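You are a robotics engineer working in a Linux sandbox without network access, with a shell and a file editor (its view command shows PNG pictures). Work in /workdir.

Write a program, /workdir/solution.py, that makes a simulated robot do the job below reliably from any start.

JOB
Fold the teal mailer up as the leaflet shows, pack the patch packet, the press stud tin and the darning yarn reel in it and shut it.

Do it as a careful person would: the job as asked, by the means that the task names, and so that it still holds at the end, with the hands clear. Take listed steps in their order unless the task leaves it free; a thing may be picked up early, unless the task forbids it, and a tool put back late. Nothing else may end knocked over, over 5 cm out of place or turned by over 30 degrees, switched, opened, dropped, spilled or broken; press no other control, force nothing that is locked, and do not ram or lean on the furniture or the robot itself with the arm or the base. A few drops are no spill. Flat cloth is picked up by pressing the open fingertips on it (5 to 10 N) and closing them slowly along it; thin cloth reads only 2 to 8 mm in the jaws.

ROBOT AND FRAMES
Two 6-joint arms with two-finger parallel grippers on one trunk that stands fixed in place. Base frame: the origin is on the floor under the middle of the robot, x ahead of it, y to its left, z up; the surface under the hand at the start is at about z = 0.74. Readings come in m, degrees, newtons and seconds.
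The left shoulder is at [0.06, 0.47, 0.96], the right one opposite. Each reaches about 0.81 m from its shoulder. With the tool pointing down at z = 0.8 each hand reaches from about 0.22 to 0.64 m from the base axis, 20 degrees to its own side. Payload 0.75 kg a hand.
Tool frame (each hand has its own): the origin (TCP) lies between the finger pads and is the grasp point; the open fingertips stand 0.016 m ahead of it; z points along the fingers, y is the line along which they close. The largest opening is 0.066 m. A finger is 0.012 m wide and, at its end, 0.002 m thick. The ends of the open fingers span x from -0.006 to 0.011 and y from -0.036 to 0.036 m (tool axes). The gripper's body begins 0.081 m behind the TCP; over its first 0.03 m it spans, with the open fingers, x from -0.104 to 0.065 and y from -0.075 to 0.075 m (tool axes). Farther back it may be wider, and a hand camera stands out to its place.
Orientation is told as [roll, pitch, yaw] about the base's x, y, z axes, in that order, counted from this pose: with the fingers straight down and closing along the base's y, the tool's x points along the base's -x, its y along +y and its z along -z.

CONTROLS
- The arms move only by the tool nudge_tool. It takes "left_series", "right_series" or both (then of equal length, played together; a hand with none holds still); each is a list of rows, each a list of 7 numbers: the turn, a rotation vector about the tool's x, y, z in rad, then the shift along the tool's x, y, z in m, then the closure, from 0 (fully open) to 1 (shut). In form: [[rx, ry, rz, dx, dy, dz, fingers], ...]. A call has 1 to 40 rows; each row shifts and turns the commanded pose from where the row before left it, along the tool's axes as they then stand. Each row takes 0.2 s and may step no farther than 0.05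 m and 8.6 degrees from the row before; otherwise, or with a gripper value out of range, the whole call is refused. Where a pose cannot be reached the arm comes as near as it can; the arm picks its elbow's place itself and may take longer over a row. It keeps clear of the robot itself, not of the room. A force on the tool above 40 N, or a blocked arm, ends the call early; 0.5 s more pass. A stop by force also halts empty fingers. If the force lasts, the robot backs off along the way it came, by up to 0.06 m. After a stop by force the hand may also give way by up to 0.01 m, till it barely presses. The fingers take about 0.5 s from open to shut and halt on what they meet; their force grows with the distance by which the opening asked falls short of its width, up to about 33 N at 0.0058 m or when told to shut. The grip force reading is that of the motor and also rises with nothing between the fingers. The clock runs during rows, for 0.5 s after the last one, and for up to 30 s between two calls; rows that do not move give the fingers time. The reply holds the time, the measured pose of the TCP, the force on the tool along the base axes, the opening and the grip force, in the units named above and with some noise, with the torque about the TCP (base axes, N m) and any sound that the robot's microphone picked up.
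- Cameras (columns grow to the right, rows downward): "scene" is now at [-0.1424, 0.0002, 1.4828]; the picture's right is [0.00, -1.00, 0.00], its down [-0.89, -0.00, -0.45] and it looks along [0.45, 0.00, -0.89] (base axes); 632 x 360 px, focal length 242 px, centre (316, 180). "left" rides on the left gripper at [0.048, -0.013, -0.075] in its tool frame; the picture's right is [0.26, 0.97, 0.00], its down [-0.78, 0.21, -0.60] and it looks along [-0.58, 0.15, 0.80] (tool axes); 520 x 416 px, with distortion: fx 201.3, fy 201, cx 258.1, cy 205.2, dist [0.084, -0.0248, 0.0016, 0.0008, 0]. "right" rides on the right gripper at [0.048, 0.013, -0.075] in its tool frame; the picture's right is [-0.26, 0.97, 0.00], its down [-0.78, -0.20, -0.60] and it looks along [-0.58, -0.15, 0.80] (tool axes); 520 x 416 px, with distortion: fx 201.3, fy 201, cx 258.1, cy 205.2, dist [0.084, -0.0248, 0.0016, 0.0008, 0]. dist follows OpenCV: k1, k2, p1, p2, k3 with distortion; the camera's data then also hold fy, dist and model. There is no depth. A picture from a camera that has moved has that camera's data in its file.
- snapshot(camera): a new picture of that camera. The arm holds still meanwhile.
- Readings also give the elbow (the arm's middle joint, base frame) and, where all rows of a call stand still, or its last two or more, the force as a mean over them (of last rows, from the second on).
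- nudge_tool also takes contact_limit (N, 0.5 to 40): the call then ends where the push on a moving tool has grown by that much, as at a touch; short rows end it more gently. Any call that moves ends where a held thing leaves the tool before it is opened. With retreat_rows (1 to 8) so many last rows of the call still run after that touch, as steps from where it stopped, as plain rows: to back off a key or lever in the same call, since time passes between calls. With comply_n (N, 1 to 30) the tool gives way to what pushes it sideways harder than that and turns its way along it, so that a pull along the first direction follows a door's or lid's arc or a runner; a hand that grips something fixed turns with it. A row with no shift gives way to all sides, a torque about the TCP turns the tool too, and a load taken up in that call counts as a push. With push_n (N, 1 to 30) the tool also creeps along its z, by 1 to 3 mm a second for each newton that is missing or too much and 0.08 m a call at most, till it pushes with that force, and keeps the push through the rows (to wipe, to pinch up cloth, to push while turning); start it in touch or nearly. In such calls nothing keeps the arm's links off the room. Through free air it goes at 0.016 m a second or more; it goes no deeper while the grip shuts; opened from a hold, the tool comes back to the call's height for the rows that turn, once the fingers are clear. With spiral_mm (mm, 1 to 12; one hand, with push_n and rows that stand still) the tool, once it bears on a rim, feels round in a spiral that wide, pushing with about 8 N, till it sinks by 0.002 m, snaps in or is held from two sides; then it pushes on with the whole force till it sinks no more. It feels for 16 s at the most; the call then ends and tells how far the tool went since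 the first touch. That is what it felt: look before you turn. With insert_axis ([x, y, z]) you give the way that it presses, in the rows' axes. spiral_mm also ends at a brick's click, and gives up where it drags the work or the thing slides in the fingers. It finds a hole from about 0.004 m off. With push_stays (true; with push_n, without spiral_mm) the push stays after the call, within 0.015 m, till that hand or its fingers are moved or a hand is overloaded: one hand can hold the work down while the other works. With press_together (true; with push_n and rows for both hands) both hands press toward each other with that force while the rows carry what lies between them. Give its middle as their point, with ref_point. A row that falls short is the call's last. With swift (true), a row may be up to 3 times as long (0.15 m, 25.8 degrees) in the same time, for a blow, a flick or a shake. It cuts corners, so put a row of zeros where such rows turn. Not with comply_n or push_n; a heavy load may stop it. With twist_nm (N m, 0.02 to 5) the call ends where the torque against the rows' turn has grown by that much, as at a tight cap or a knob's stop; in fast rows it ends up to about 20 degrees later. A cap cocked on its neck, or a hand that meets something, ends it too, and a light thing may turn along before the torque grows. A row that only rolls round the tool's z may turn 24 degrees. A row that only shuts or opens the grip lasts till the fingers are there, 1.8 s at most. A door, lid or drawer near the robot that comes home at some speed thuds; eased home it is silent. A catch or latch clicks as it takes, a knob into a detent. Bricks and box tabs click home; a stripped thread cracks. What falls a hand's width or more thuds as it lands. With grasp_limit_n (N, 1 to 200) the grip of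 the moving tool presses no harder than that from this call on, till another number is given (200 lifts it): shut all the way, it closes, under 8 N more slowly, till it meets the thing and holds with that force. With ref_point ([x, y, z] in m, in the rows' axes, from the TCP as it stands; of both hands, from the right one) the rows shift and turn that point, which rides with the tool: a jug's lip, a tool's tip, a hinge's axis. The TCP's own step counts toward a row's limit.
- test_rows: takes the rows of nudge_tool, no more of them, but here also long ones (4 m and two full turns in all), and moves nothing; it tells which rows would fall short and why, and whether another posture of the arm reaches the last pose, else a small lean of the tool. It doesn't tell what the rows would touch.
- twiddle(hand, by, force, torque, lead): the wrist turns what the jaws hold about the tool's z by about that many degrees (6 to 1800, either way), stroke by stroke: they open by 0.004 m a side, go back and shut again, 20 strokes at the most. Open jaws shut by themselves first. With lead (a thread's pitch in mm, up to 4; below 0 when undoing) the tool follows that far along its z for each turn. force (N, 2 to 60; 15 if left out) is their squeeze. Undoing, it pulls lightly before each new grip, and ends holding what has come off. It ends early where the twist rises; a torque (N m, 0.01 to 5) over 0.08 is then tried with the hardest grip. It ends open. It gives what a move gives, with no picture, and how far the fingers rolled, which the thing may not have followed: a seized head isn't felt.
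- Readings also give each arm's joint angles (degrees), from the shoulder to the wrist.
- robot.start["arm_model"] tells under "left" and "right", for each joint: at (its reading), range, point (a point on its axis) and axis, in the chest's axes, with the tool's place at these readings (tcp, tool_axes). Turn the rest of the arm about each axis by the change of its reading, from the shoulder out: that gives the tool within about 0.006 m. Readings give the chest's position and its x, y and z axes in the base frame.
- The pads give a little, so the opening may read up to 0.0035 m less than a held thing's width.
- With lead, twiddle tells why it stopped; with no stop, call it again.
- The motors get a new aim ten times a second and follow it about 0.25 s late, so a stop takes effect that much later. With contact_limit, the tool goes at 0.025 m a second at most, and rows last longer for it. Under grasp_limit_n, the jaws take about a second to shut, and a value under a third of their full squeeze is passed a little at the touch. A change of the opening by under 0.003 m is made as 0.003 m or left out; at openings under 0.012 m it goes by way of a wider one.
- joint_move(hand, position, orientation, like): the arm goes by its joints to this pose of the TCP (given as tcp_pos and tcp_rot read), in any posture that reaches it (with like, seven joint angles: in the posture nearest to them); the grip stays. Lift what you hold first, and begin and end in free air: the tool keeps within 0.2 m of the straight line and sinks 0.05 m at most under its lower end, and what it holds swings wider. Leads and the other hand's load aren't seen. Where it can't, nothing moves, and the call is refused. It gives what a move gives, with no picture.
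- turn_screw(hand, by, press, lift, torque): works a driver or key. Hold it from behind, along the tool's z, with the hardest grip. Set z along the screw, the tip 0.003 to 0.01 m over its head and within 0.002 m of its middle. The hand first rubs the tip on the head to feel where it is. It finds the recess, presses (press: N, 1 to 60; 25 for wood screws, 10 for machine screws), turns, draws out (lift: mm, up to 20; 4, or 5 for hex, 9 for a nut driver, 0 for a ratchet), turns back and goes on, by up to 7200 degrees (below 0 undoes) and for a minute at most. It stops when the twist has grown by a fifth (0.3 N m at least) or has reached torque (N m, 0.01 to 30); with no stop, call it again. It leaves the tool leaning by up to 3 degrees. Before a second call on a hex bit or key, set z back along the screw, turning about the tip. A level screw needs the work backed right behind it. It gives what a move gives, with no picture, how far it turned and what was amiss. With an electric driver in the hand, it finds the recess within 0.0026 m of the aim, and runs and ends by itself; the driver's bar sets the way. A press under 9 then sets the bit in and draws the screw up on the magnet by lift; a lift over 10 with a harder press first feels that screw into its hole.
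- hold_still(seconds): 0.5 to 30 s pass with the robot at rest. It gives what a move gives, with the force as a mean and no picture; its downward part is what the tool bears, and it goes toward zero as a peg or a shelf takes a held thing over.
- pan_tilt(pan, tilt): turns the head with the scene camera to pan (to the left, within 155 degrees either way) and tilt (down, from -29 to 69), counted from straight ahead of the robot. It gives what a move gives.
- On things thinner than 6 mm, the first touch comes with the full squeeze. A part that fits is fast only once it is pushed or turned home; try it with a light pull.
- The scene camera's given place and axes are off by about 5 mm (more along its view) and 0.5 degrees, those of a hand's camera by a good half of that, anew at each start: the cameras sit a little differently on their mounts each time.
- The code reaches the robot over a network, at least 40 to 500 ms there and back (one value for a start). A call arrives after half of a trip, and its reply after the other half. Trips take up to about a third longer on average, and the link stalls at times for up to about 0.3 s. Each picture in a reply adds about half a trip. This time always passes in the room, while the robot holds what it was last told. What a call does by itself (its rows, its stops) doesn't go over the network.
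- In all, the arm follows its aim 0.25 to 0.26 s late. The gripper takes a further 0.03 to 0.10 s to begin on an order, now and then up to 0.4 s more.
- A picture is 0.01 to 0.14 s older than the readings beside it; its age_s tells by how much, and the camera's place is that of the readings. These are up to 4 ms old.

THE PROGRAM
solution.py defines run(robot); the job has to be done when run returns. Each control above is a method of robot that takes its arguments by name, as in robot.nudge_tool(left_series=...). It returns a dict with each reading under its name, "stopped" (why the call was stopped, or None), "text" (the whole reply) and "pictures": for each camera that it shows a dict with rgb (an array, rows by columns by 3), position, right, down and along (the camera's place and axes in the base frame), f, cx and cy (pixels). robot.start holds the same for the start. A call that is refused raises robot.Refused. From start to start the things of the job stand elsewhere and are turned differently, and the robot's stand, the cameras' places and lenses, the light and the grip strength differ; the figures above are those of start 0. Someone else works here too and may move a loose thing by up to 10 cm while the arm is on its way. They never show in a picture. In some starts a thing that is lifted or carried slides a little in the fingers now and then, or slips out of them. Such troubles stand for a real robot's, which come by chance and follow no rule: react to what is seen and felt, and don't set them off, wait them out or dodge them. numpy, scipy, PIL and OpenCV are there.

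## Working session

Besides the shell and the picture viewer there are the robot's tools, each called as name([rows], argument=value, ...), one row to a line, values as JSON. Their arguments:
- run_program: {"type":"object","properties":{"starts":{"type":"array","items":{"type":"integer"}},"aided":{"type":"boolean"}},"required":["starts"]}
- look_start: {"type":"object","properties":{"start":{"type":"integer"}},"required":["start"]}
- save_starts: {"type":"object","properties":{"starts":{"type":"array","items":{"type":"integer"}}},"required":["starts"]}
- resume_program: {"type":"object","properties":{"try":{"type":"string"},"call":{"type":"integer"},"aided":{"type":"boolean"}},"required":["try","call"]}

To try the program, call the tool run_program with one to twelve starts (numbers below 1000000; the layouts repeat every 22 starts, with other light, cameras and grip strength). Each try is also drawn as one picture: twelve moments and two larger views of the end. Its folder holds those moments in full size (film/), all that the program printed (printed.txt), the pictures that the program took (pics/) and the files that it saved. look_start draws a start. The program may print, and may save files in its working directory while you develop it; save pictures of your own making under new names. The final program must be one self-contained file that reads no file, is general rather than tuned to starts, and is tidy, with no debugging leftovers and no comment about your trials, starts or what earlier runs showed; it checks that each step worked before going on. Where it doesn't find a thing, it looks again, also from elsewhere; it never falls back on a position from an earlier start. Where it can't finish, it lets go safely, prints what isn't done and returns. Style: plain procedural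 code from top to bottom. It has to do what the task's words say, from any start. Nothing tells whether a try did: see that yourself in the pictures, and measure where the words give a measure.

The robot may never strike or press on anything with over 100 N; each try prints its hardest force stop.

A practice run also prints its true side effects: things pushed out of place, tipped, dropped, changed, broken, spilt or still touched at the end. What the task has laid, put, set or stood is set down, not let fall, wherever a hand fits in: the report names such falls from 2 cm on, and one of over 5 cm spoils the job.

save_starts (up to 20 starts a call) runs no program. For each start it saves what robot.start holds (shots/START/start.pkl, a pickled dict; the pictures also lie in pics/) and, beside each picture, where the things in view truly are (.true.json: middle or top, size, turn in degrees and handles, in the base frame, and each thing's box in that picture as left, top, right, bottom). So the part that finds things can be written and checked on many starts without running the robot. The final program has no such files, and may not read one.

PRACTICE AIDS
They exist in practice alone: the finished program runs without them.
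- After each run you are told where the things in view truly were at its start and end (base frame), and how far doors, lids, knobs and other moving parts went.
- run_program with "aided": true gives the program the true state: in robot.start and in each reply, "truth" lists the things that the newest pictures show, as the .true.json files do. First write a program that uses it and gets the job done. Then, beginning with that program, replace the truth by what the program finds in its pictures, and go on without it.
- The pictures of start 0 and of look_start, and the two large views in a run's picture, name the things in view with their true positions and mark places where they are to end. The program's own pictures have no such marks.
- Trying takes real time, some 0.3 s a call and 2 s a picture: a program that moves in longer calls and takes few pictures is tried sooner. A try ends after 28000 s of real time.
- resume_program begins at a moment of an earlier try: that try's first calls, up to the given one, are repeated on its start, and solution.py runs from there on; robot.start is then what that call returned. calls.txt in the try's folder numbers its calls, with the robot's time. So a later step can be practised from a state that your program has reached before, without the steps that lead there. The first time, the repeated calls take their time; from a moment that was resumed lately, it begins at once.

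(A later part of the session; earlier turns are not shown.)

View /workdir/v/a.png

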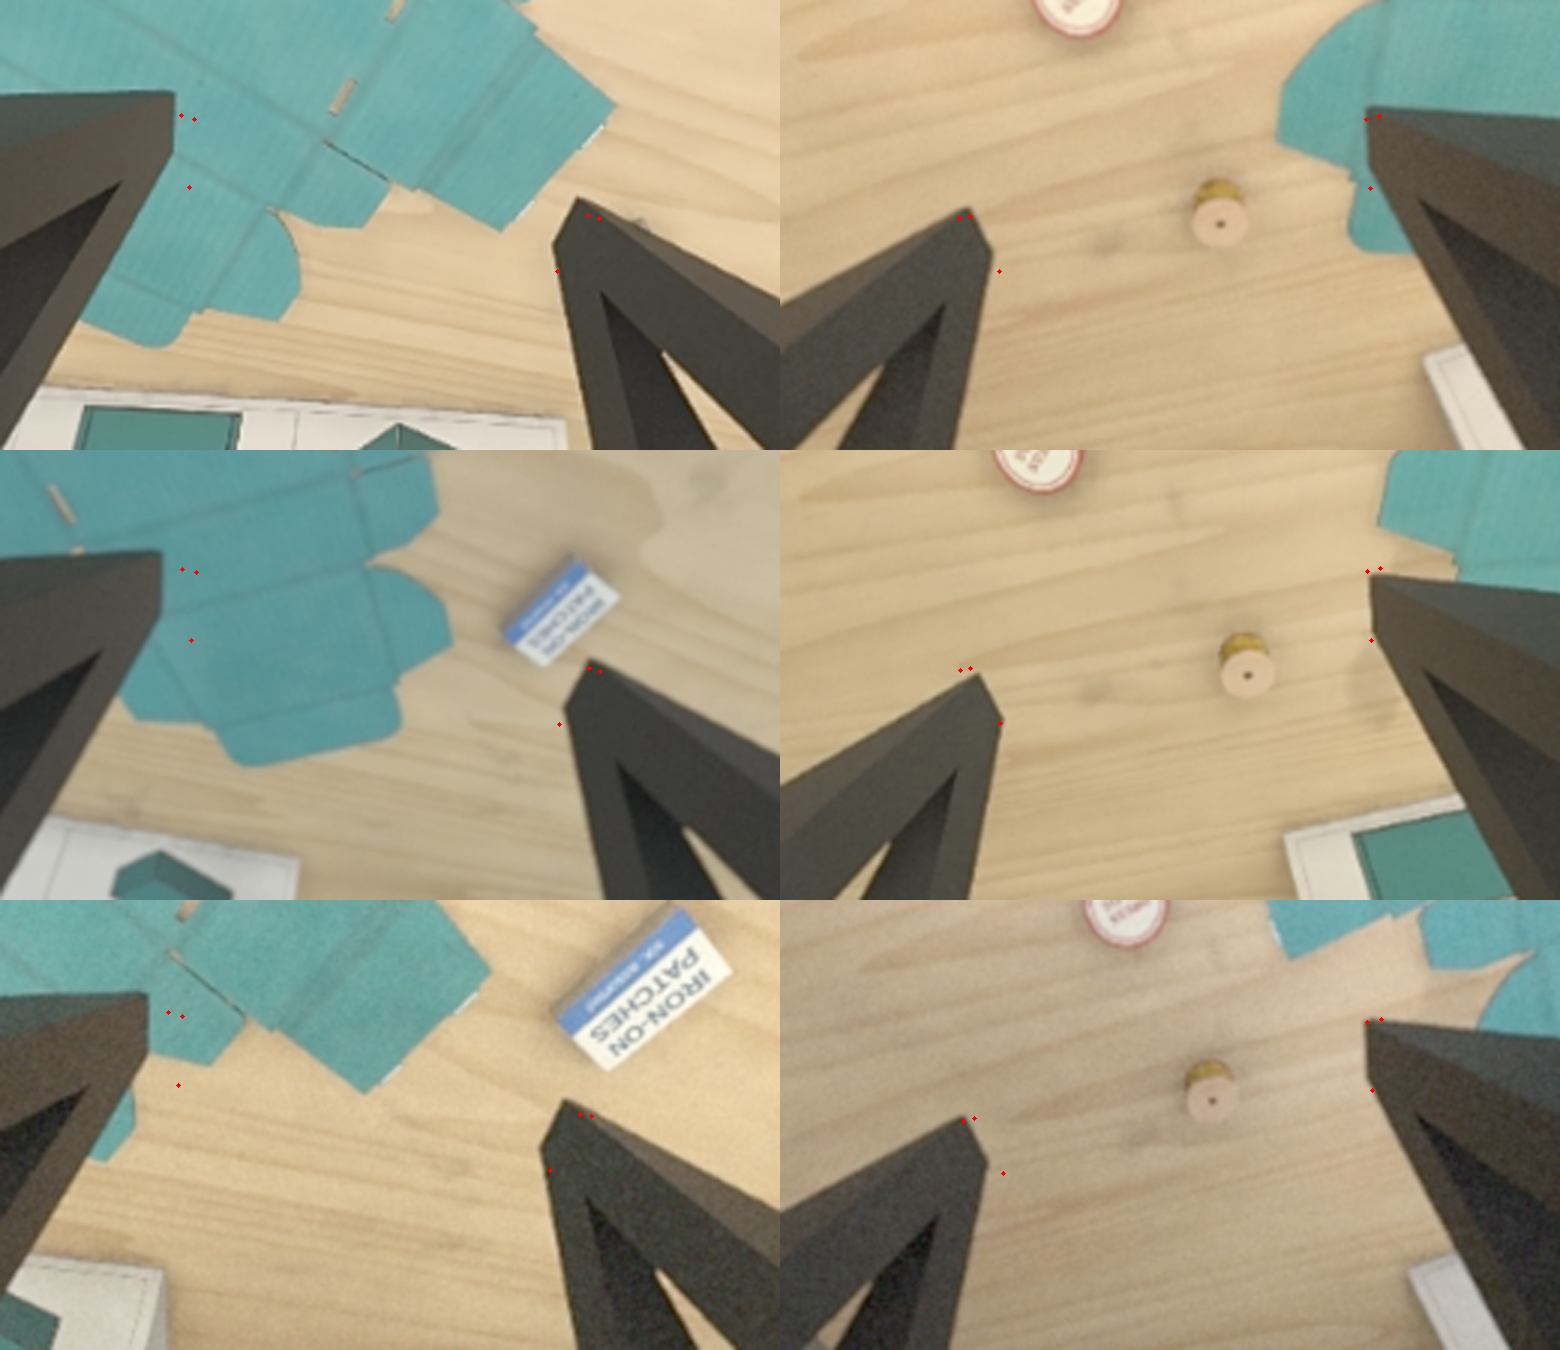

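```bash
cd /workdir && ls . d2 runs | head -150
```

```text
.:
call.sh
d2
dev
hp.py
lv.py
mk.sh
o.sh
oo.sh
pics
runs
sh.py
shots
solution.py
start0
tr.py
v

d2:
a_base.py
b_move.py
c_dev.py
d_steps.py
dry.py
q.py
r1.py
r10.py
r2.py
r3.py
r4.py
r5.py
r6.py
r7.py
r8.py
r9.py
t1.py
t2.py

runs:
002_start1
003_start6
004_start6
004_start9
005_start6
006_start6
007_start6
008_start6
009_start6
010_start6
010_start9
011_start6
012_start6
013_start6
014_start6
015_start6
016_start6
017_start6
018_start6
019_start6
020_start6
021_start6
022_start6
023_start6
024_start6
025_start6
026_start6
027_start6
028_start6
029_start6
030_start6
031_start6
032_start6
033_start6
034_start6
```

```bash
cd /workdir && cat d2/a_base.py d2/b_move.py d2/c_dev.py
```

```text
import cv2
import numpy as np
from scipy.optimize import least_squares
from scipy.spatial.transform import Rotation

# All lengths are in mm and all angles in degrees, in the table frame: X to the robot's right,
# Y ahead, Z up from the table top. A hand or a side is -1 (left) or +1 (right).
LEFT, RIGHT = -1, 1
HAND = {LEFT: "left", RIGHT: "right"}
TO_TABLE = np.array([[0.0, -1, 0], [1, 0, 0], [0, 0, 1]])
TABLE_Z = 740.0
EYE = np.eye(3)
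UP = EYE[2]
S = {}


# ---------------------------------------------------------------- small geometry

def vec(*v):
    return np.array(v, float)


def unit(v):
    return np.asarray(v, float) / np.linalg.norm(v)


def cos(a):
    return np.cos(np.radians(a))


def sin(a):
    return np.sin(np.radians(a))


def wrap(a, period=360):
    return (a + period / 2) % period - period / 2


def turn(v):
    return cv2.Rodrigues(np.radians(np.asarray(v, float)))[0]


def turn_of(R):
    return np.degrees(Rotation.from_matrix(R).as_rotvec())


def rx(a):
    return turn((a, 0, 0))


def ry(a):
    return turn((0, a, 0))


def rz(a):
    return turn((0, 0, a))


def tool(wrist, camera):
    """Tool axes from the direction tip -> wrist and the side that the camera is on."""
    z = -unit(wrist)
    x = unit(vec(*camera) - z * (z @ camera))
    return np.column_stack([x, np.cross(z, x), z])


def to_table(p):
    return TO_TABLE @ (1000 * np.asarray(p, float)) - TABLE_Z * UP


# ---------------------------------------------------------------- the arms

TIP = 16.0
WRIST = 216.0
UPPER_ARM = vec(59.5, 0, 300)
FOREARM = 300.0
JOINT_LOW = vec(-172, -101, 5, -170, -101, -170)
JOINT_HIGH = vec(172, 67, 175, 170, 122, 170)
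JOINT_STIFFNESS = vec(100, 265, 227, 25, 70, 10)


def shoulder(s):
    return vec(470 * s, 60, 220)


def chain(s, q):
    """Fingertip pose, and the point and axis of each joint."""
    R1 = rz(90 + s * q[0]) @ ry(q[1])
    R2 = R1 @ ry(q[2])
    R3 = R2 @ rz(s * q[3])
    R = R3 @ ry(q[4]) @ rz(s * q[5])
    base = shoulder(s)
    elbow = base + R1 @ UPPER_ARM
    wrist = elbow + FOREARM * R2[:, 2]
    points = np.array([base, base, elbow, wrist, wrist, wrist])
    axes = np.array([s * UP, R1[:, 1], R1[:, 1], s * R2[:, 2], R3[:, 1], s * R[:, 2]])
    return wrist + WRIST * R[:, 2], R, points, axes


def fk(s, q):
    return chain(s, q)[:2]


def postures(s, p, R):
    """Both wrist postures that put the fingertips at a pose."""
    w = p - WRIST * R[:, 2] - shoulder(s)
    upper = np.linalg.norm(UPPER_ARM)
    kink = np.degrees(np.arctan2(UPPER_ARM[0], UPPER_ARM[2]))
    e = np.arccos(np.clip((w @ w - upper ** 2 - FOREARM ** 2) / (2 * upper * FOREARM), -1, 1))
    lean = np.arctan2(np.hypot(w[0], w[1]), w[2]) - np.arctan2(FOREARM * np.sin(e), upper + FOREARM * np.cos(e))
    heading = np.degrees(np.arctan2(-w[0], w[1]))
    q1, q2 = np.degrees(lean) - kink, np.degrees(e) + kink
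    M = (rz(90 + heading) @ ry(q1 + q2)).T @ R
    a, b, c = np.degrees([np.arctan2(M[1, 2], M[0, 2]), np.arccos(np.clip(M[2, 2], -1, 1)), np.arctan2(M[2, 1], -M[2, 0])])
    return [vec(s * heading, q1, q2, s * a, b, s * c), vec(s * heading, q1, q2, wrap(s * a + 180), -b, wrap(s * c + 180))]


def ik(s, p, R, near):
    """The joints for a pose that follow on from those given."""
    return min((near + wrap(q - near) for q in postures(s, p, R)), key=lambda q: abs(q - near).sum())


def joint_torques(s, q, force):
    p, _, points, axes = chain(s, q)
    return np.cross(axes, p - points) @ force / 1000


# ---------------------------------------------------------------- the mailer

CARD = 2.8
MID = CARD / 2


def make_panels():
    """Name -> parent, a point on the crease, its axis and the outline, all on the flat blank."""
    panels = {
        "base": (None, None, None, [(-93.3, -54), (93.3, -54), (93.3, 54), (-93.3, 54)]),
        "front": ("base", (0, -54), (-1, 0), [(-90, -111.5), (-10.5, -111.5), (-7, -104), (0, -101), (7, -104),
                                              (10.5, -111.5), (90, -111.5), (90, -54), (-90, -54)]),
        "back": ("base", (0, 54), (1, 0), [(-90, 54), (90, 54), (90, 111.8), (-90, 111.8)]),
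        "lid": ("back", (0, 111.8), (1, 0), [(-82.5, 111.8), (82.5, 111.8), (82.5, 216.4), (-82.5, 216.4)]),
        "tuck": ("lid", (0, 216.4), (1, 0), [(-76.5, 216.4), (76.5, 216.4), (76.5, 250), (72.5, 260), (66, 265.5), (57, 268),
                                             (-57, 268), (-66, 265.5), (-72.5, 260), (-76.5, 250)]),
    }
    paired = [
        ("front ear", "front", [(90, -109.7), (113, -108.7), (137.3, -95), (137.3, -57.3), (90, -57.3)]),
        ("back ear", "back", [(90, 57.3), (137.3, 57.3), (137.3, 95), (113, 108.7), (90, 109.7)]),
        ("wing", "lid", [(82.5, 116), (99, 124), (107, 131), (116, 142), (128.5, 161), (128.5, 193), (82.5, 208)]),
        ("outer", "base", [(93.3, -55.5), (151.4, -55.5), (151.4, 55.5), (93.3, 55.5)]),
        ("top", "outer", [(151.4, -52), (158.1, -52), (158.1, 52), (151.4, 52)]),
        ("inner", "top", [(158.1, -51.5), (213.5, -48.3), (213.5, 48.3), (158.1, 51.5)]),
    ]
    for name, parent, outline in paired:
        for s in (LEFT, RIGHT):
            mirrored = [(s * x, y) for x, y in outline][::s]
            panels[side(s, name)] = (parent if parent in panels else side(s, parent), (s * outline[0][0], 0), (0, -s), mirrored)
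    return panels


def side(s, name):
    return HAND[s] + " " + name


PANELS = make_panels()
CREASES = list(PANELS)[1:]


def frames(box):
    """For each panel, the motion that takes it from the flat blank to where it is."""
    out = {"base": (box["p"], box["R"])}
    for name in CREASES:
        parent, point, axis, _ = PANELS[name]
        point, R = vec(*point, MID), turn(box[name] * vec(*axis, 0))
        p0, R0 = out[parent]
        out[name] = (p0 + R0 @ (point - R @ point), R0 @ R)
    return out


def flat_box(x, y, yaw=0):
    return dict({name: 0.0 for name in CREASES}, p=vec(x, y, 0), R=rz(yaw))


def tipped(box, point, rotation, shift=(0, 0, 0)):
    """The box turned about one of its points by a rotation vector in its own axes, then shifted."""
    R = box["R"] @ turn(rotation)
    return dict(box, R=R, p=box["p"] + (box["R"] - R) @ vec(*point) + shift)


# ---------------------------------------------------------------- moving

def joints_read(s):
    return np.delete(np.array(S["reply"][HAND[s] + "_joint angles"], float), 2)


def pose_read(s):
    roll, pitch, yaw = S["reply"][HAND[s] + "_tcp_rot"]
    R = TO_TABLE @ rz(yaw) @ ry(pitch) @ rx(roll) @ np.diag([-1.0, 1, -1])
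    return to_table(S["reply"][HAND[s] + "_tcp_pos"]) + TIP * R[:, 2], R


def motor_joints(s):
    return ik(s, *pose_read(s), joints_read(s))


def gap(s):
    return 1000 * S["reply"][HAND[s] + "_finger_gap"]


def tip_pose(s):
    q = motor_joints(s)
    return fk(s, q + joint_error(s, q))


def take_over(s):
    """Go on from where the hand is."""
    S["command"][s] = pose_read(s)
    q = motor_joints(s)
    S["joints"][s] = q + joint_error(s, q)
    S["aim"][s] = dict(S["aim"].get(s, dict(gap=min(gap(s), 66.0))), p=tip_pose(s)[0], R=tip_pose(s)[1], push=np.zeros(3))
    S["heading"][s], S["trim"][s] = np.full(6, 0.5), np.zeros(6)


def begin(robot):
    S.update(robot=robot, reply=robot.start, command={}, joints={}, aim={}, heading={}, trim={}, hold={}, heard="")
    for s in HAND:
        take_over(s)


def row_to(s, aim):
    """The row that takes the true fingertips to an aim, allowing for the joints' error, friction and give."""
    q = ik(s, aim["p"], aim["R"], S["joints"][s])
    S["heading"][s] = rising = np.clip(S["heading"][s] + (q - S["joints"][s]) / 0.15, 0, 1)
    S["joints"][s], S["aim"][s] = q, aim
    lag = rising * S["lag"][s][0] + (1 - rising) * S["lag"][s][1]
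    give = np.degrees(joint_torques(s, q, aim["push"]) / JOINT_STIFFNESS)
    p, R = fk(s, q - joint_error(s, q) - lag + give + S["trim"][s])
    p0, R0 = S["command"][s]
    tcp = p0 - TIP * R0[:, 2]
    shift, spin = R0.T @ (p - TIP * R[:, 2] - tcp), turn_of(R0.T @ R)
    shift *= min(1, 49.5 / (np.linalg.norm(shift) + 1e-9))
    spin *= min(1, 8.5 / (np.linalg.norm(spin) + 1e-9))
    R = R0 @ turn(spin)
    S["command"][s] = (tcp + R0 @ shift + TIP * R[:, 2], R)
    return [float(v) for v in (*np.radians(spin), *(shift / 1000), np.clip(1 - aim["gap"] / 66, 0, 1))]


def play(tracks, **options):
    """Runs a list of aims for each hand, one aim a row. Tells whether all rows ran."""
    count = max(len(track) for track in tracks.values())
    for first in range(0, count, 40):
        series = {HAND[s] + "_series": [row_to(s, track[min(i, len(track) - 1)]) for i in range(first, min(first + 40, count))]
                  for s, track in tracks.items()}
        S["reply"] = S["robot"].nudge_tool(**series, **options)
        S["heard"] += S["reply"]["text"]
        dev_after()
        if S["reply"]["stopped"] or "out of reach" in S["reply"]["text"]:
            for s in tracks:
                take_over(s)
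            return False
    return True


def settle(*hands, within=1.5, tries=3):
    """Trims the command until the fingertips are at their aim."""
    for _ in range(tries):
        off = [s for s in hands if np.linalg.norm(tip_pose(s)[0] - S["aim"][s]["p"]) > within]
        if not off:
            return
        for s in off:
            q = motor_joints(s)
            q += joint_error(s, q)
            missing = S["joints"][s] - q
            onward = (missing > 0) == (S["heading"][s] > 0.5)
            S["trim"][s] = S["trim"][s] + np.where(onward, missing, 0)
            S["joints"][s] = np.where(onward, S["joints"][s], q)
        play({s: [S["aim"][s]] * 2 for s in off})


def between(s, a, b, q, count):
    """Aims from a to b: a straight line for the tips; where b names a wrist posture, the turn goes by the joints."""
    spin = turn_of(a["R"].T @ b["R"])
    goal = ik(s, b["p"], b["R"], q)
    wide = "wrist" in b
    if wide:
        goal = postures(s, b["p"], b["R"])[b["wrist"] < 0]
    steps = np.arange(1, count + 1) / count
    turns = [fk(s, q + (goal - q) * u)[1] if wide else a["R"] @ turn(spin * u) for u in steps]
    return [dict({k: a[k] + (b[k] - a[k]) * u for k in ("p", "gap", "push")}, R=R) for u, R in zip(steps, turns)], goal


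def move(ways, step=25, **options):
    """Takes each hand through its list of goals; the hands reach goals of the same number together."""
    tracks = {s: [] for s in ways}
    last = {s: (S["aim"][s], S["joints"][s]) for s in ways}
    for i in range(max(len(way) for way in ways.values())):
        goals = {s: dict(last[s][0], **(way[i] if i < len(way) else {})) for s, way in ways.items()}
        count = 1
        for s, goal in goals.items():
            aim, q = last[s]
            probe = [aim] + between(s, aim, goal, q, 6)[0]
            swing = 6 * max(np.linalg.norm(turn_of(a["R"].T @ b["R"])) for a, b in zip(probe, probe[1:]))
            count = max(count, goal.pop("rows", 1), int(np.ceil(max(np.linalg.norm(goal["p"] - aim["p"]) / step, swing / 7.5))))
        for s, goal in goals.items():
            aims, q = between(s, last[s][0], goal, last[s][1], count)
            tracks[s] += aims
            last[s] = (aims[-1], q)
    dev_check(tracks, None)
    return play(tracks, **options)


def on(panel, point, R=None, box=None, **more):
    """A goal given on the flat blank, riding with a panel."""
    p0, R0 = frames(box or S["box"])[panel]
    return dict(more, p=p0 + R0 @ vec(*point), **({} if R is None else {"R": R0 @ R}))


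def backed(goal, distance, **more):
    return dict(goal, p=goal["p"] - distance * goal["R"][:, 2], **more)


def follow(*boxes, step=18, swing=6, push=None, **options):
    """Takes the mailer through the given shapes and places; the hands that hold it ride with their panels."""
    tracks, shapes = {s: [] for s in S["hold"]}, []
    for b in boxes:
        a = S["box"]
        spin = turn_of(a["R"].T @ b["R"])
        blend = lambda u: dict({k: a[k] + (b[k] - a[k]) * u for k in ["p"] + CREASES}, R=a["R"] @ turn(spin * u))
        count = 1
        for hold in S["hold"].values():
            probe = [on(*hold, box=blend(u)) for u in np.linspace(0, 1, 5)]
            for g, h in zip(probe, probe[1:]):
                count = max(count, 4 * np.linalg.norm(h["p"] - g["p"]) / step, 4 * np.linalg.norm(turn_of(g["R"].T @ h["R"])) / swing)
        count = int(np.ceil(count))
        for i in range(1, count + 1):
            shapes.append(blend(i / count))
            for s, hold in S["hold"].items():
                tracks[s].append(dict(S["aim"][s], **on(*hold, box=shapes[-1]), push=vec(*(push or {}).get(s, (0, 0, 0)))))
        S["box"] = b
    dev_check(tracks, shapes)
    return play(tracks, **options)


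def shaped(**angles):
    return dict(S["box"], **angles)

import pickle, sys
np.set_printoptions(precision=1, suppress=True, linewidth=200)
DRY = "dry" in globals()
if not DRY:
    def print(*a): open("out.txt", "a").write(" ".join(str(x) for x in a) + "\n")
    def dev_check(tracks, shapes): pass
RES = []; LOG = []; HIST = {}
KEEP = ("command", "joints", "aim", "heading", "trim", "hold", "box", "cal", "lag", "items", "edge", "head", "work")
def dev_after():
    if DRY: return
    RES.append({s: (S["joints"][s].copy(), motor_joints(s) + joint_error(s, motor_joints(s)), S["heading"][s].copy(), S["trim"][s].copy(), S["aim"][s]["push"], s in S["hold"], S["reply"]["t"], S["lag"][s].copy()) for s in HAND})
    for l in S["reply"]["text"].split("\n"):
        if l and not l.startswith(("t:", "left_", "right_", "chest", "head pan", "left joints", "right joints", "stops so far")): print("   >>", l)
def mark(name):
    if DRY: print("==", name, round(S["reply"]["t"])); return
    HIST[name] = pickle.dumps({k: S[k] for k in KEEP if k in S}); pickle.dump(HIST, open("state.pkl", "wb")); pickle.dump(LOG, open("log.pkl", "wb")); pickle.dump(RES, open("res.pkl", "wb"))
    print("== MARK", name, "t", S["reply"]["t"])
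def resume(robot, run, name):
    import glob
    begin_dev(robot); HIST.update(pickle.load(open(glob.glob("/workdir/runs/" + run + "*")[0] + "/state.pkl", "rb"))); S.update(pickle.loads(HIST[name]))
TRUE = {"front wall": ("front", (0, -82.75)), "back wall": ("back", (0, 82.9)), "lid": ("lid", (0, 164.1)), "tuck flap": ("tuck", (0, 242))}
for _s in HAND:
    for _a, _b, _c in (("front ear", "front ear", (113.6, -81.6)), ("back ear", "back ear", (113.6, 81.6)), ("outer wall", "outer", (122.4, 0)), ("wall top", "top", (154.8, 0)), ("inner wall", "inner", (186.5, 0)), ("lid wing", "wing", (103.4, 165))):
        TRUE[side(_s, _a)] = (side(_s, _b), (_s * _c[0], _c[1]))
def true_box(truth, box):
    T = {t["name"].replace("teal mailer ", ""): t for t in truth}; box = dict(box); pts = []
    for k, (name, c) in TRUE.items():
        if k in T: box[name] = T[k]["now"]; pts.append((name, vec(*c, MID), to_table(T[k]["centre"])))
    if "teal mailer" in T: pts.append(("base", vec(0, 0, MID), to_table(T["teal mailer"]["centre"])))
    if len(pts) < 3: return box
    free = [k for k in ("back", "front") if k not in T and k + " wall" not in T and any(n in (("lid", "tuck", "left wing", "right wing") if k == "back" else ("left front ear", "right front ear")) for n, _, _ in pts)]
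    B = np.array([p for _, _, p in pts])
    def res(x):
        F = frames(dict(box, p=x[:3], R=turn(x[3:6]), **dict(zip(free, x[6:])))); A = np.array([F[n][0] + F[n][1] @ c for n, c, _ in pts])
        return np.r_[(A - B).ravel(), (x[3:6] - turn_of(box["R"])) * 0.02, (x[6:] - [box[k] for k in free]) * 0.02]
    x = least_squares(res, np.r_[box["p"], turn_of(box["R"]), [box[k] for k in free]], loss="soft_l1", f_scale=0.5).x
    return dict(box, p=x[:3], R=turn(x[3:6]), seen=[n for n, _, _ in pts] + free, **dict(zip(free, x[6:])))
def short(n): return n.replace("left ", "L").replace("right ", "R").replace("front ear", "fe").replace("back ear", "be")
def peek(tag="", cams=("scene",), adopt=False):
    if DRY: return S["box"]
    box = S.get("truebox", S.get("box") or flat_box(0, 350)); seen = set()
    for c in cams:
        r = S["robot"].snapshot(camera=c); box = true_box(r["truth"], box); seen |= set(box.pop("seen", []))
        LOG.append(dict(tag=tag, cam=c, pic=r["pictures"][c], truth=r["truth"], reply={k: v for k, v in S["reply"].items() if k not in ("pictures", "arm_model")}, state={k: S[k] for k in KEEP if k in S and k in ("box",)}, hold=dict(S["hold"]), true=box))
        for t in r["truth"]:
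            if t["name"] in ("patch packet", "press stud tin", "darning yarn reel"): S.setdefault("trueitems", {})[t["name"]] = (to_table(t["centre"]), t["yaw"], t["tilt"])
    S["truebox"] = box
    print(tag, "#%d" % (len(LOG) - 1), "t", round(S["reply"]["t"]), "p", box["p"], "r", turn_of(box["R"]), " ".join("%s=%.0f%s" % (short(k), box[k], "" if k in seen else "?") for k in CREASES if abs(box[k]) > 1.5))
    for s, hold in S["hold"].items():
        p0, R0 = frames(box)[hold[0]]; p, R = tip_pose(s)
        print("     hold", HAND[s], hold[0], "dp", R0.T @ (p - p0) - hold[1], "dr", turn_of(R0.T @ R @ hold[2].T), "gap %.1f" % gap(s), "err", p - S["aim"][s]["p"], "F", (TO_TABLE @ S["reply"][HAND[s] + "_ft_force"]).round())
    if adopt: S["box"] = dict(box)
    return box
def joint_error(s, q):
    p, R, points, axes = chain(s, q); d = S["cal"][s].copy(); w = points[3] - shoulder(s)
    d[1] += 4 * (np.hypot(w[0], w[1]) / 1000 - 0.45); d[2] -= 0.9 * (sin(q[1] + q[2]) - 0.85); d[4] -= 1.5 * np.hypot(R[0, 2], R[1, 2]) * cos(q[3])
    return d
def begin_dev(robot):
    S["cal"] = {LEFT: vec(-1.1, 0, -0.2, 3.5, 0, 1.1), RIGHT: vec(-0.7, 0.5, -0.6, 1.7, 0.9, 1.0)}
    S["lag"] = {s: np.array([[-0.15, -0.7, -0.2, 0.0, -0.25, -0.25], [0.2, 1.55, 0.6, 0.4, 0.3, 0.3]]) for s in HAND}
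    begin(robot)
def start_from(robot, run, name):
    resume(robot, run, name)
    if DRY: robot.nudge_tool(left_series=[0]); S["reply"] = robot.r
```

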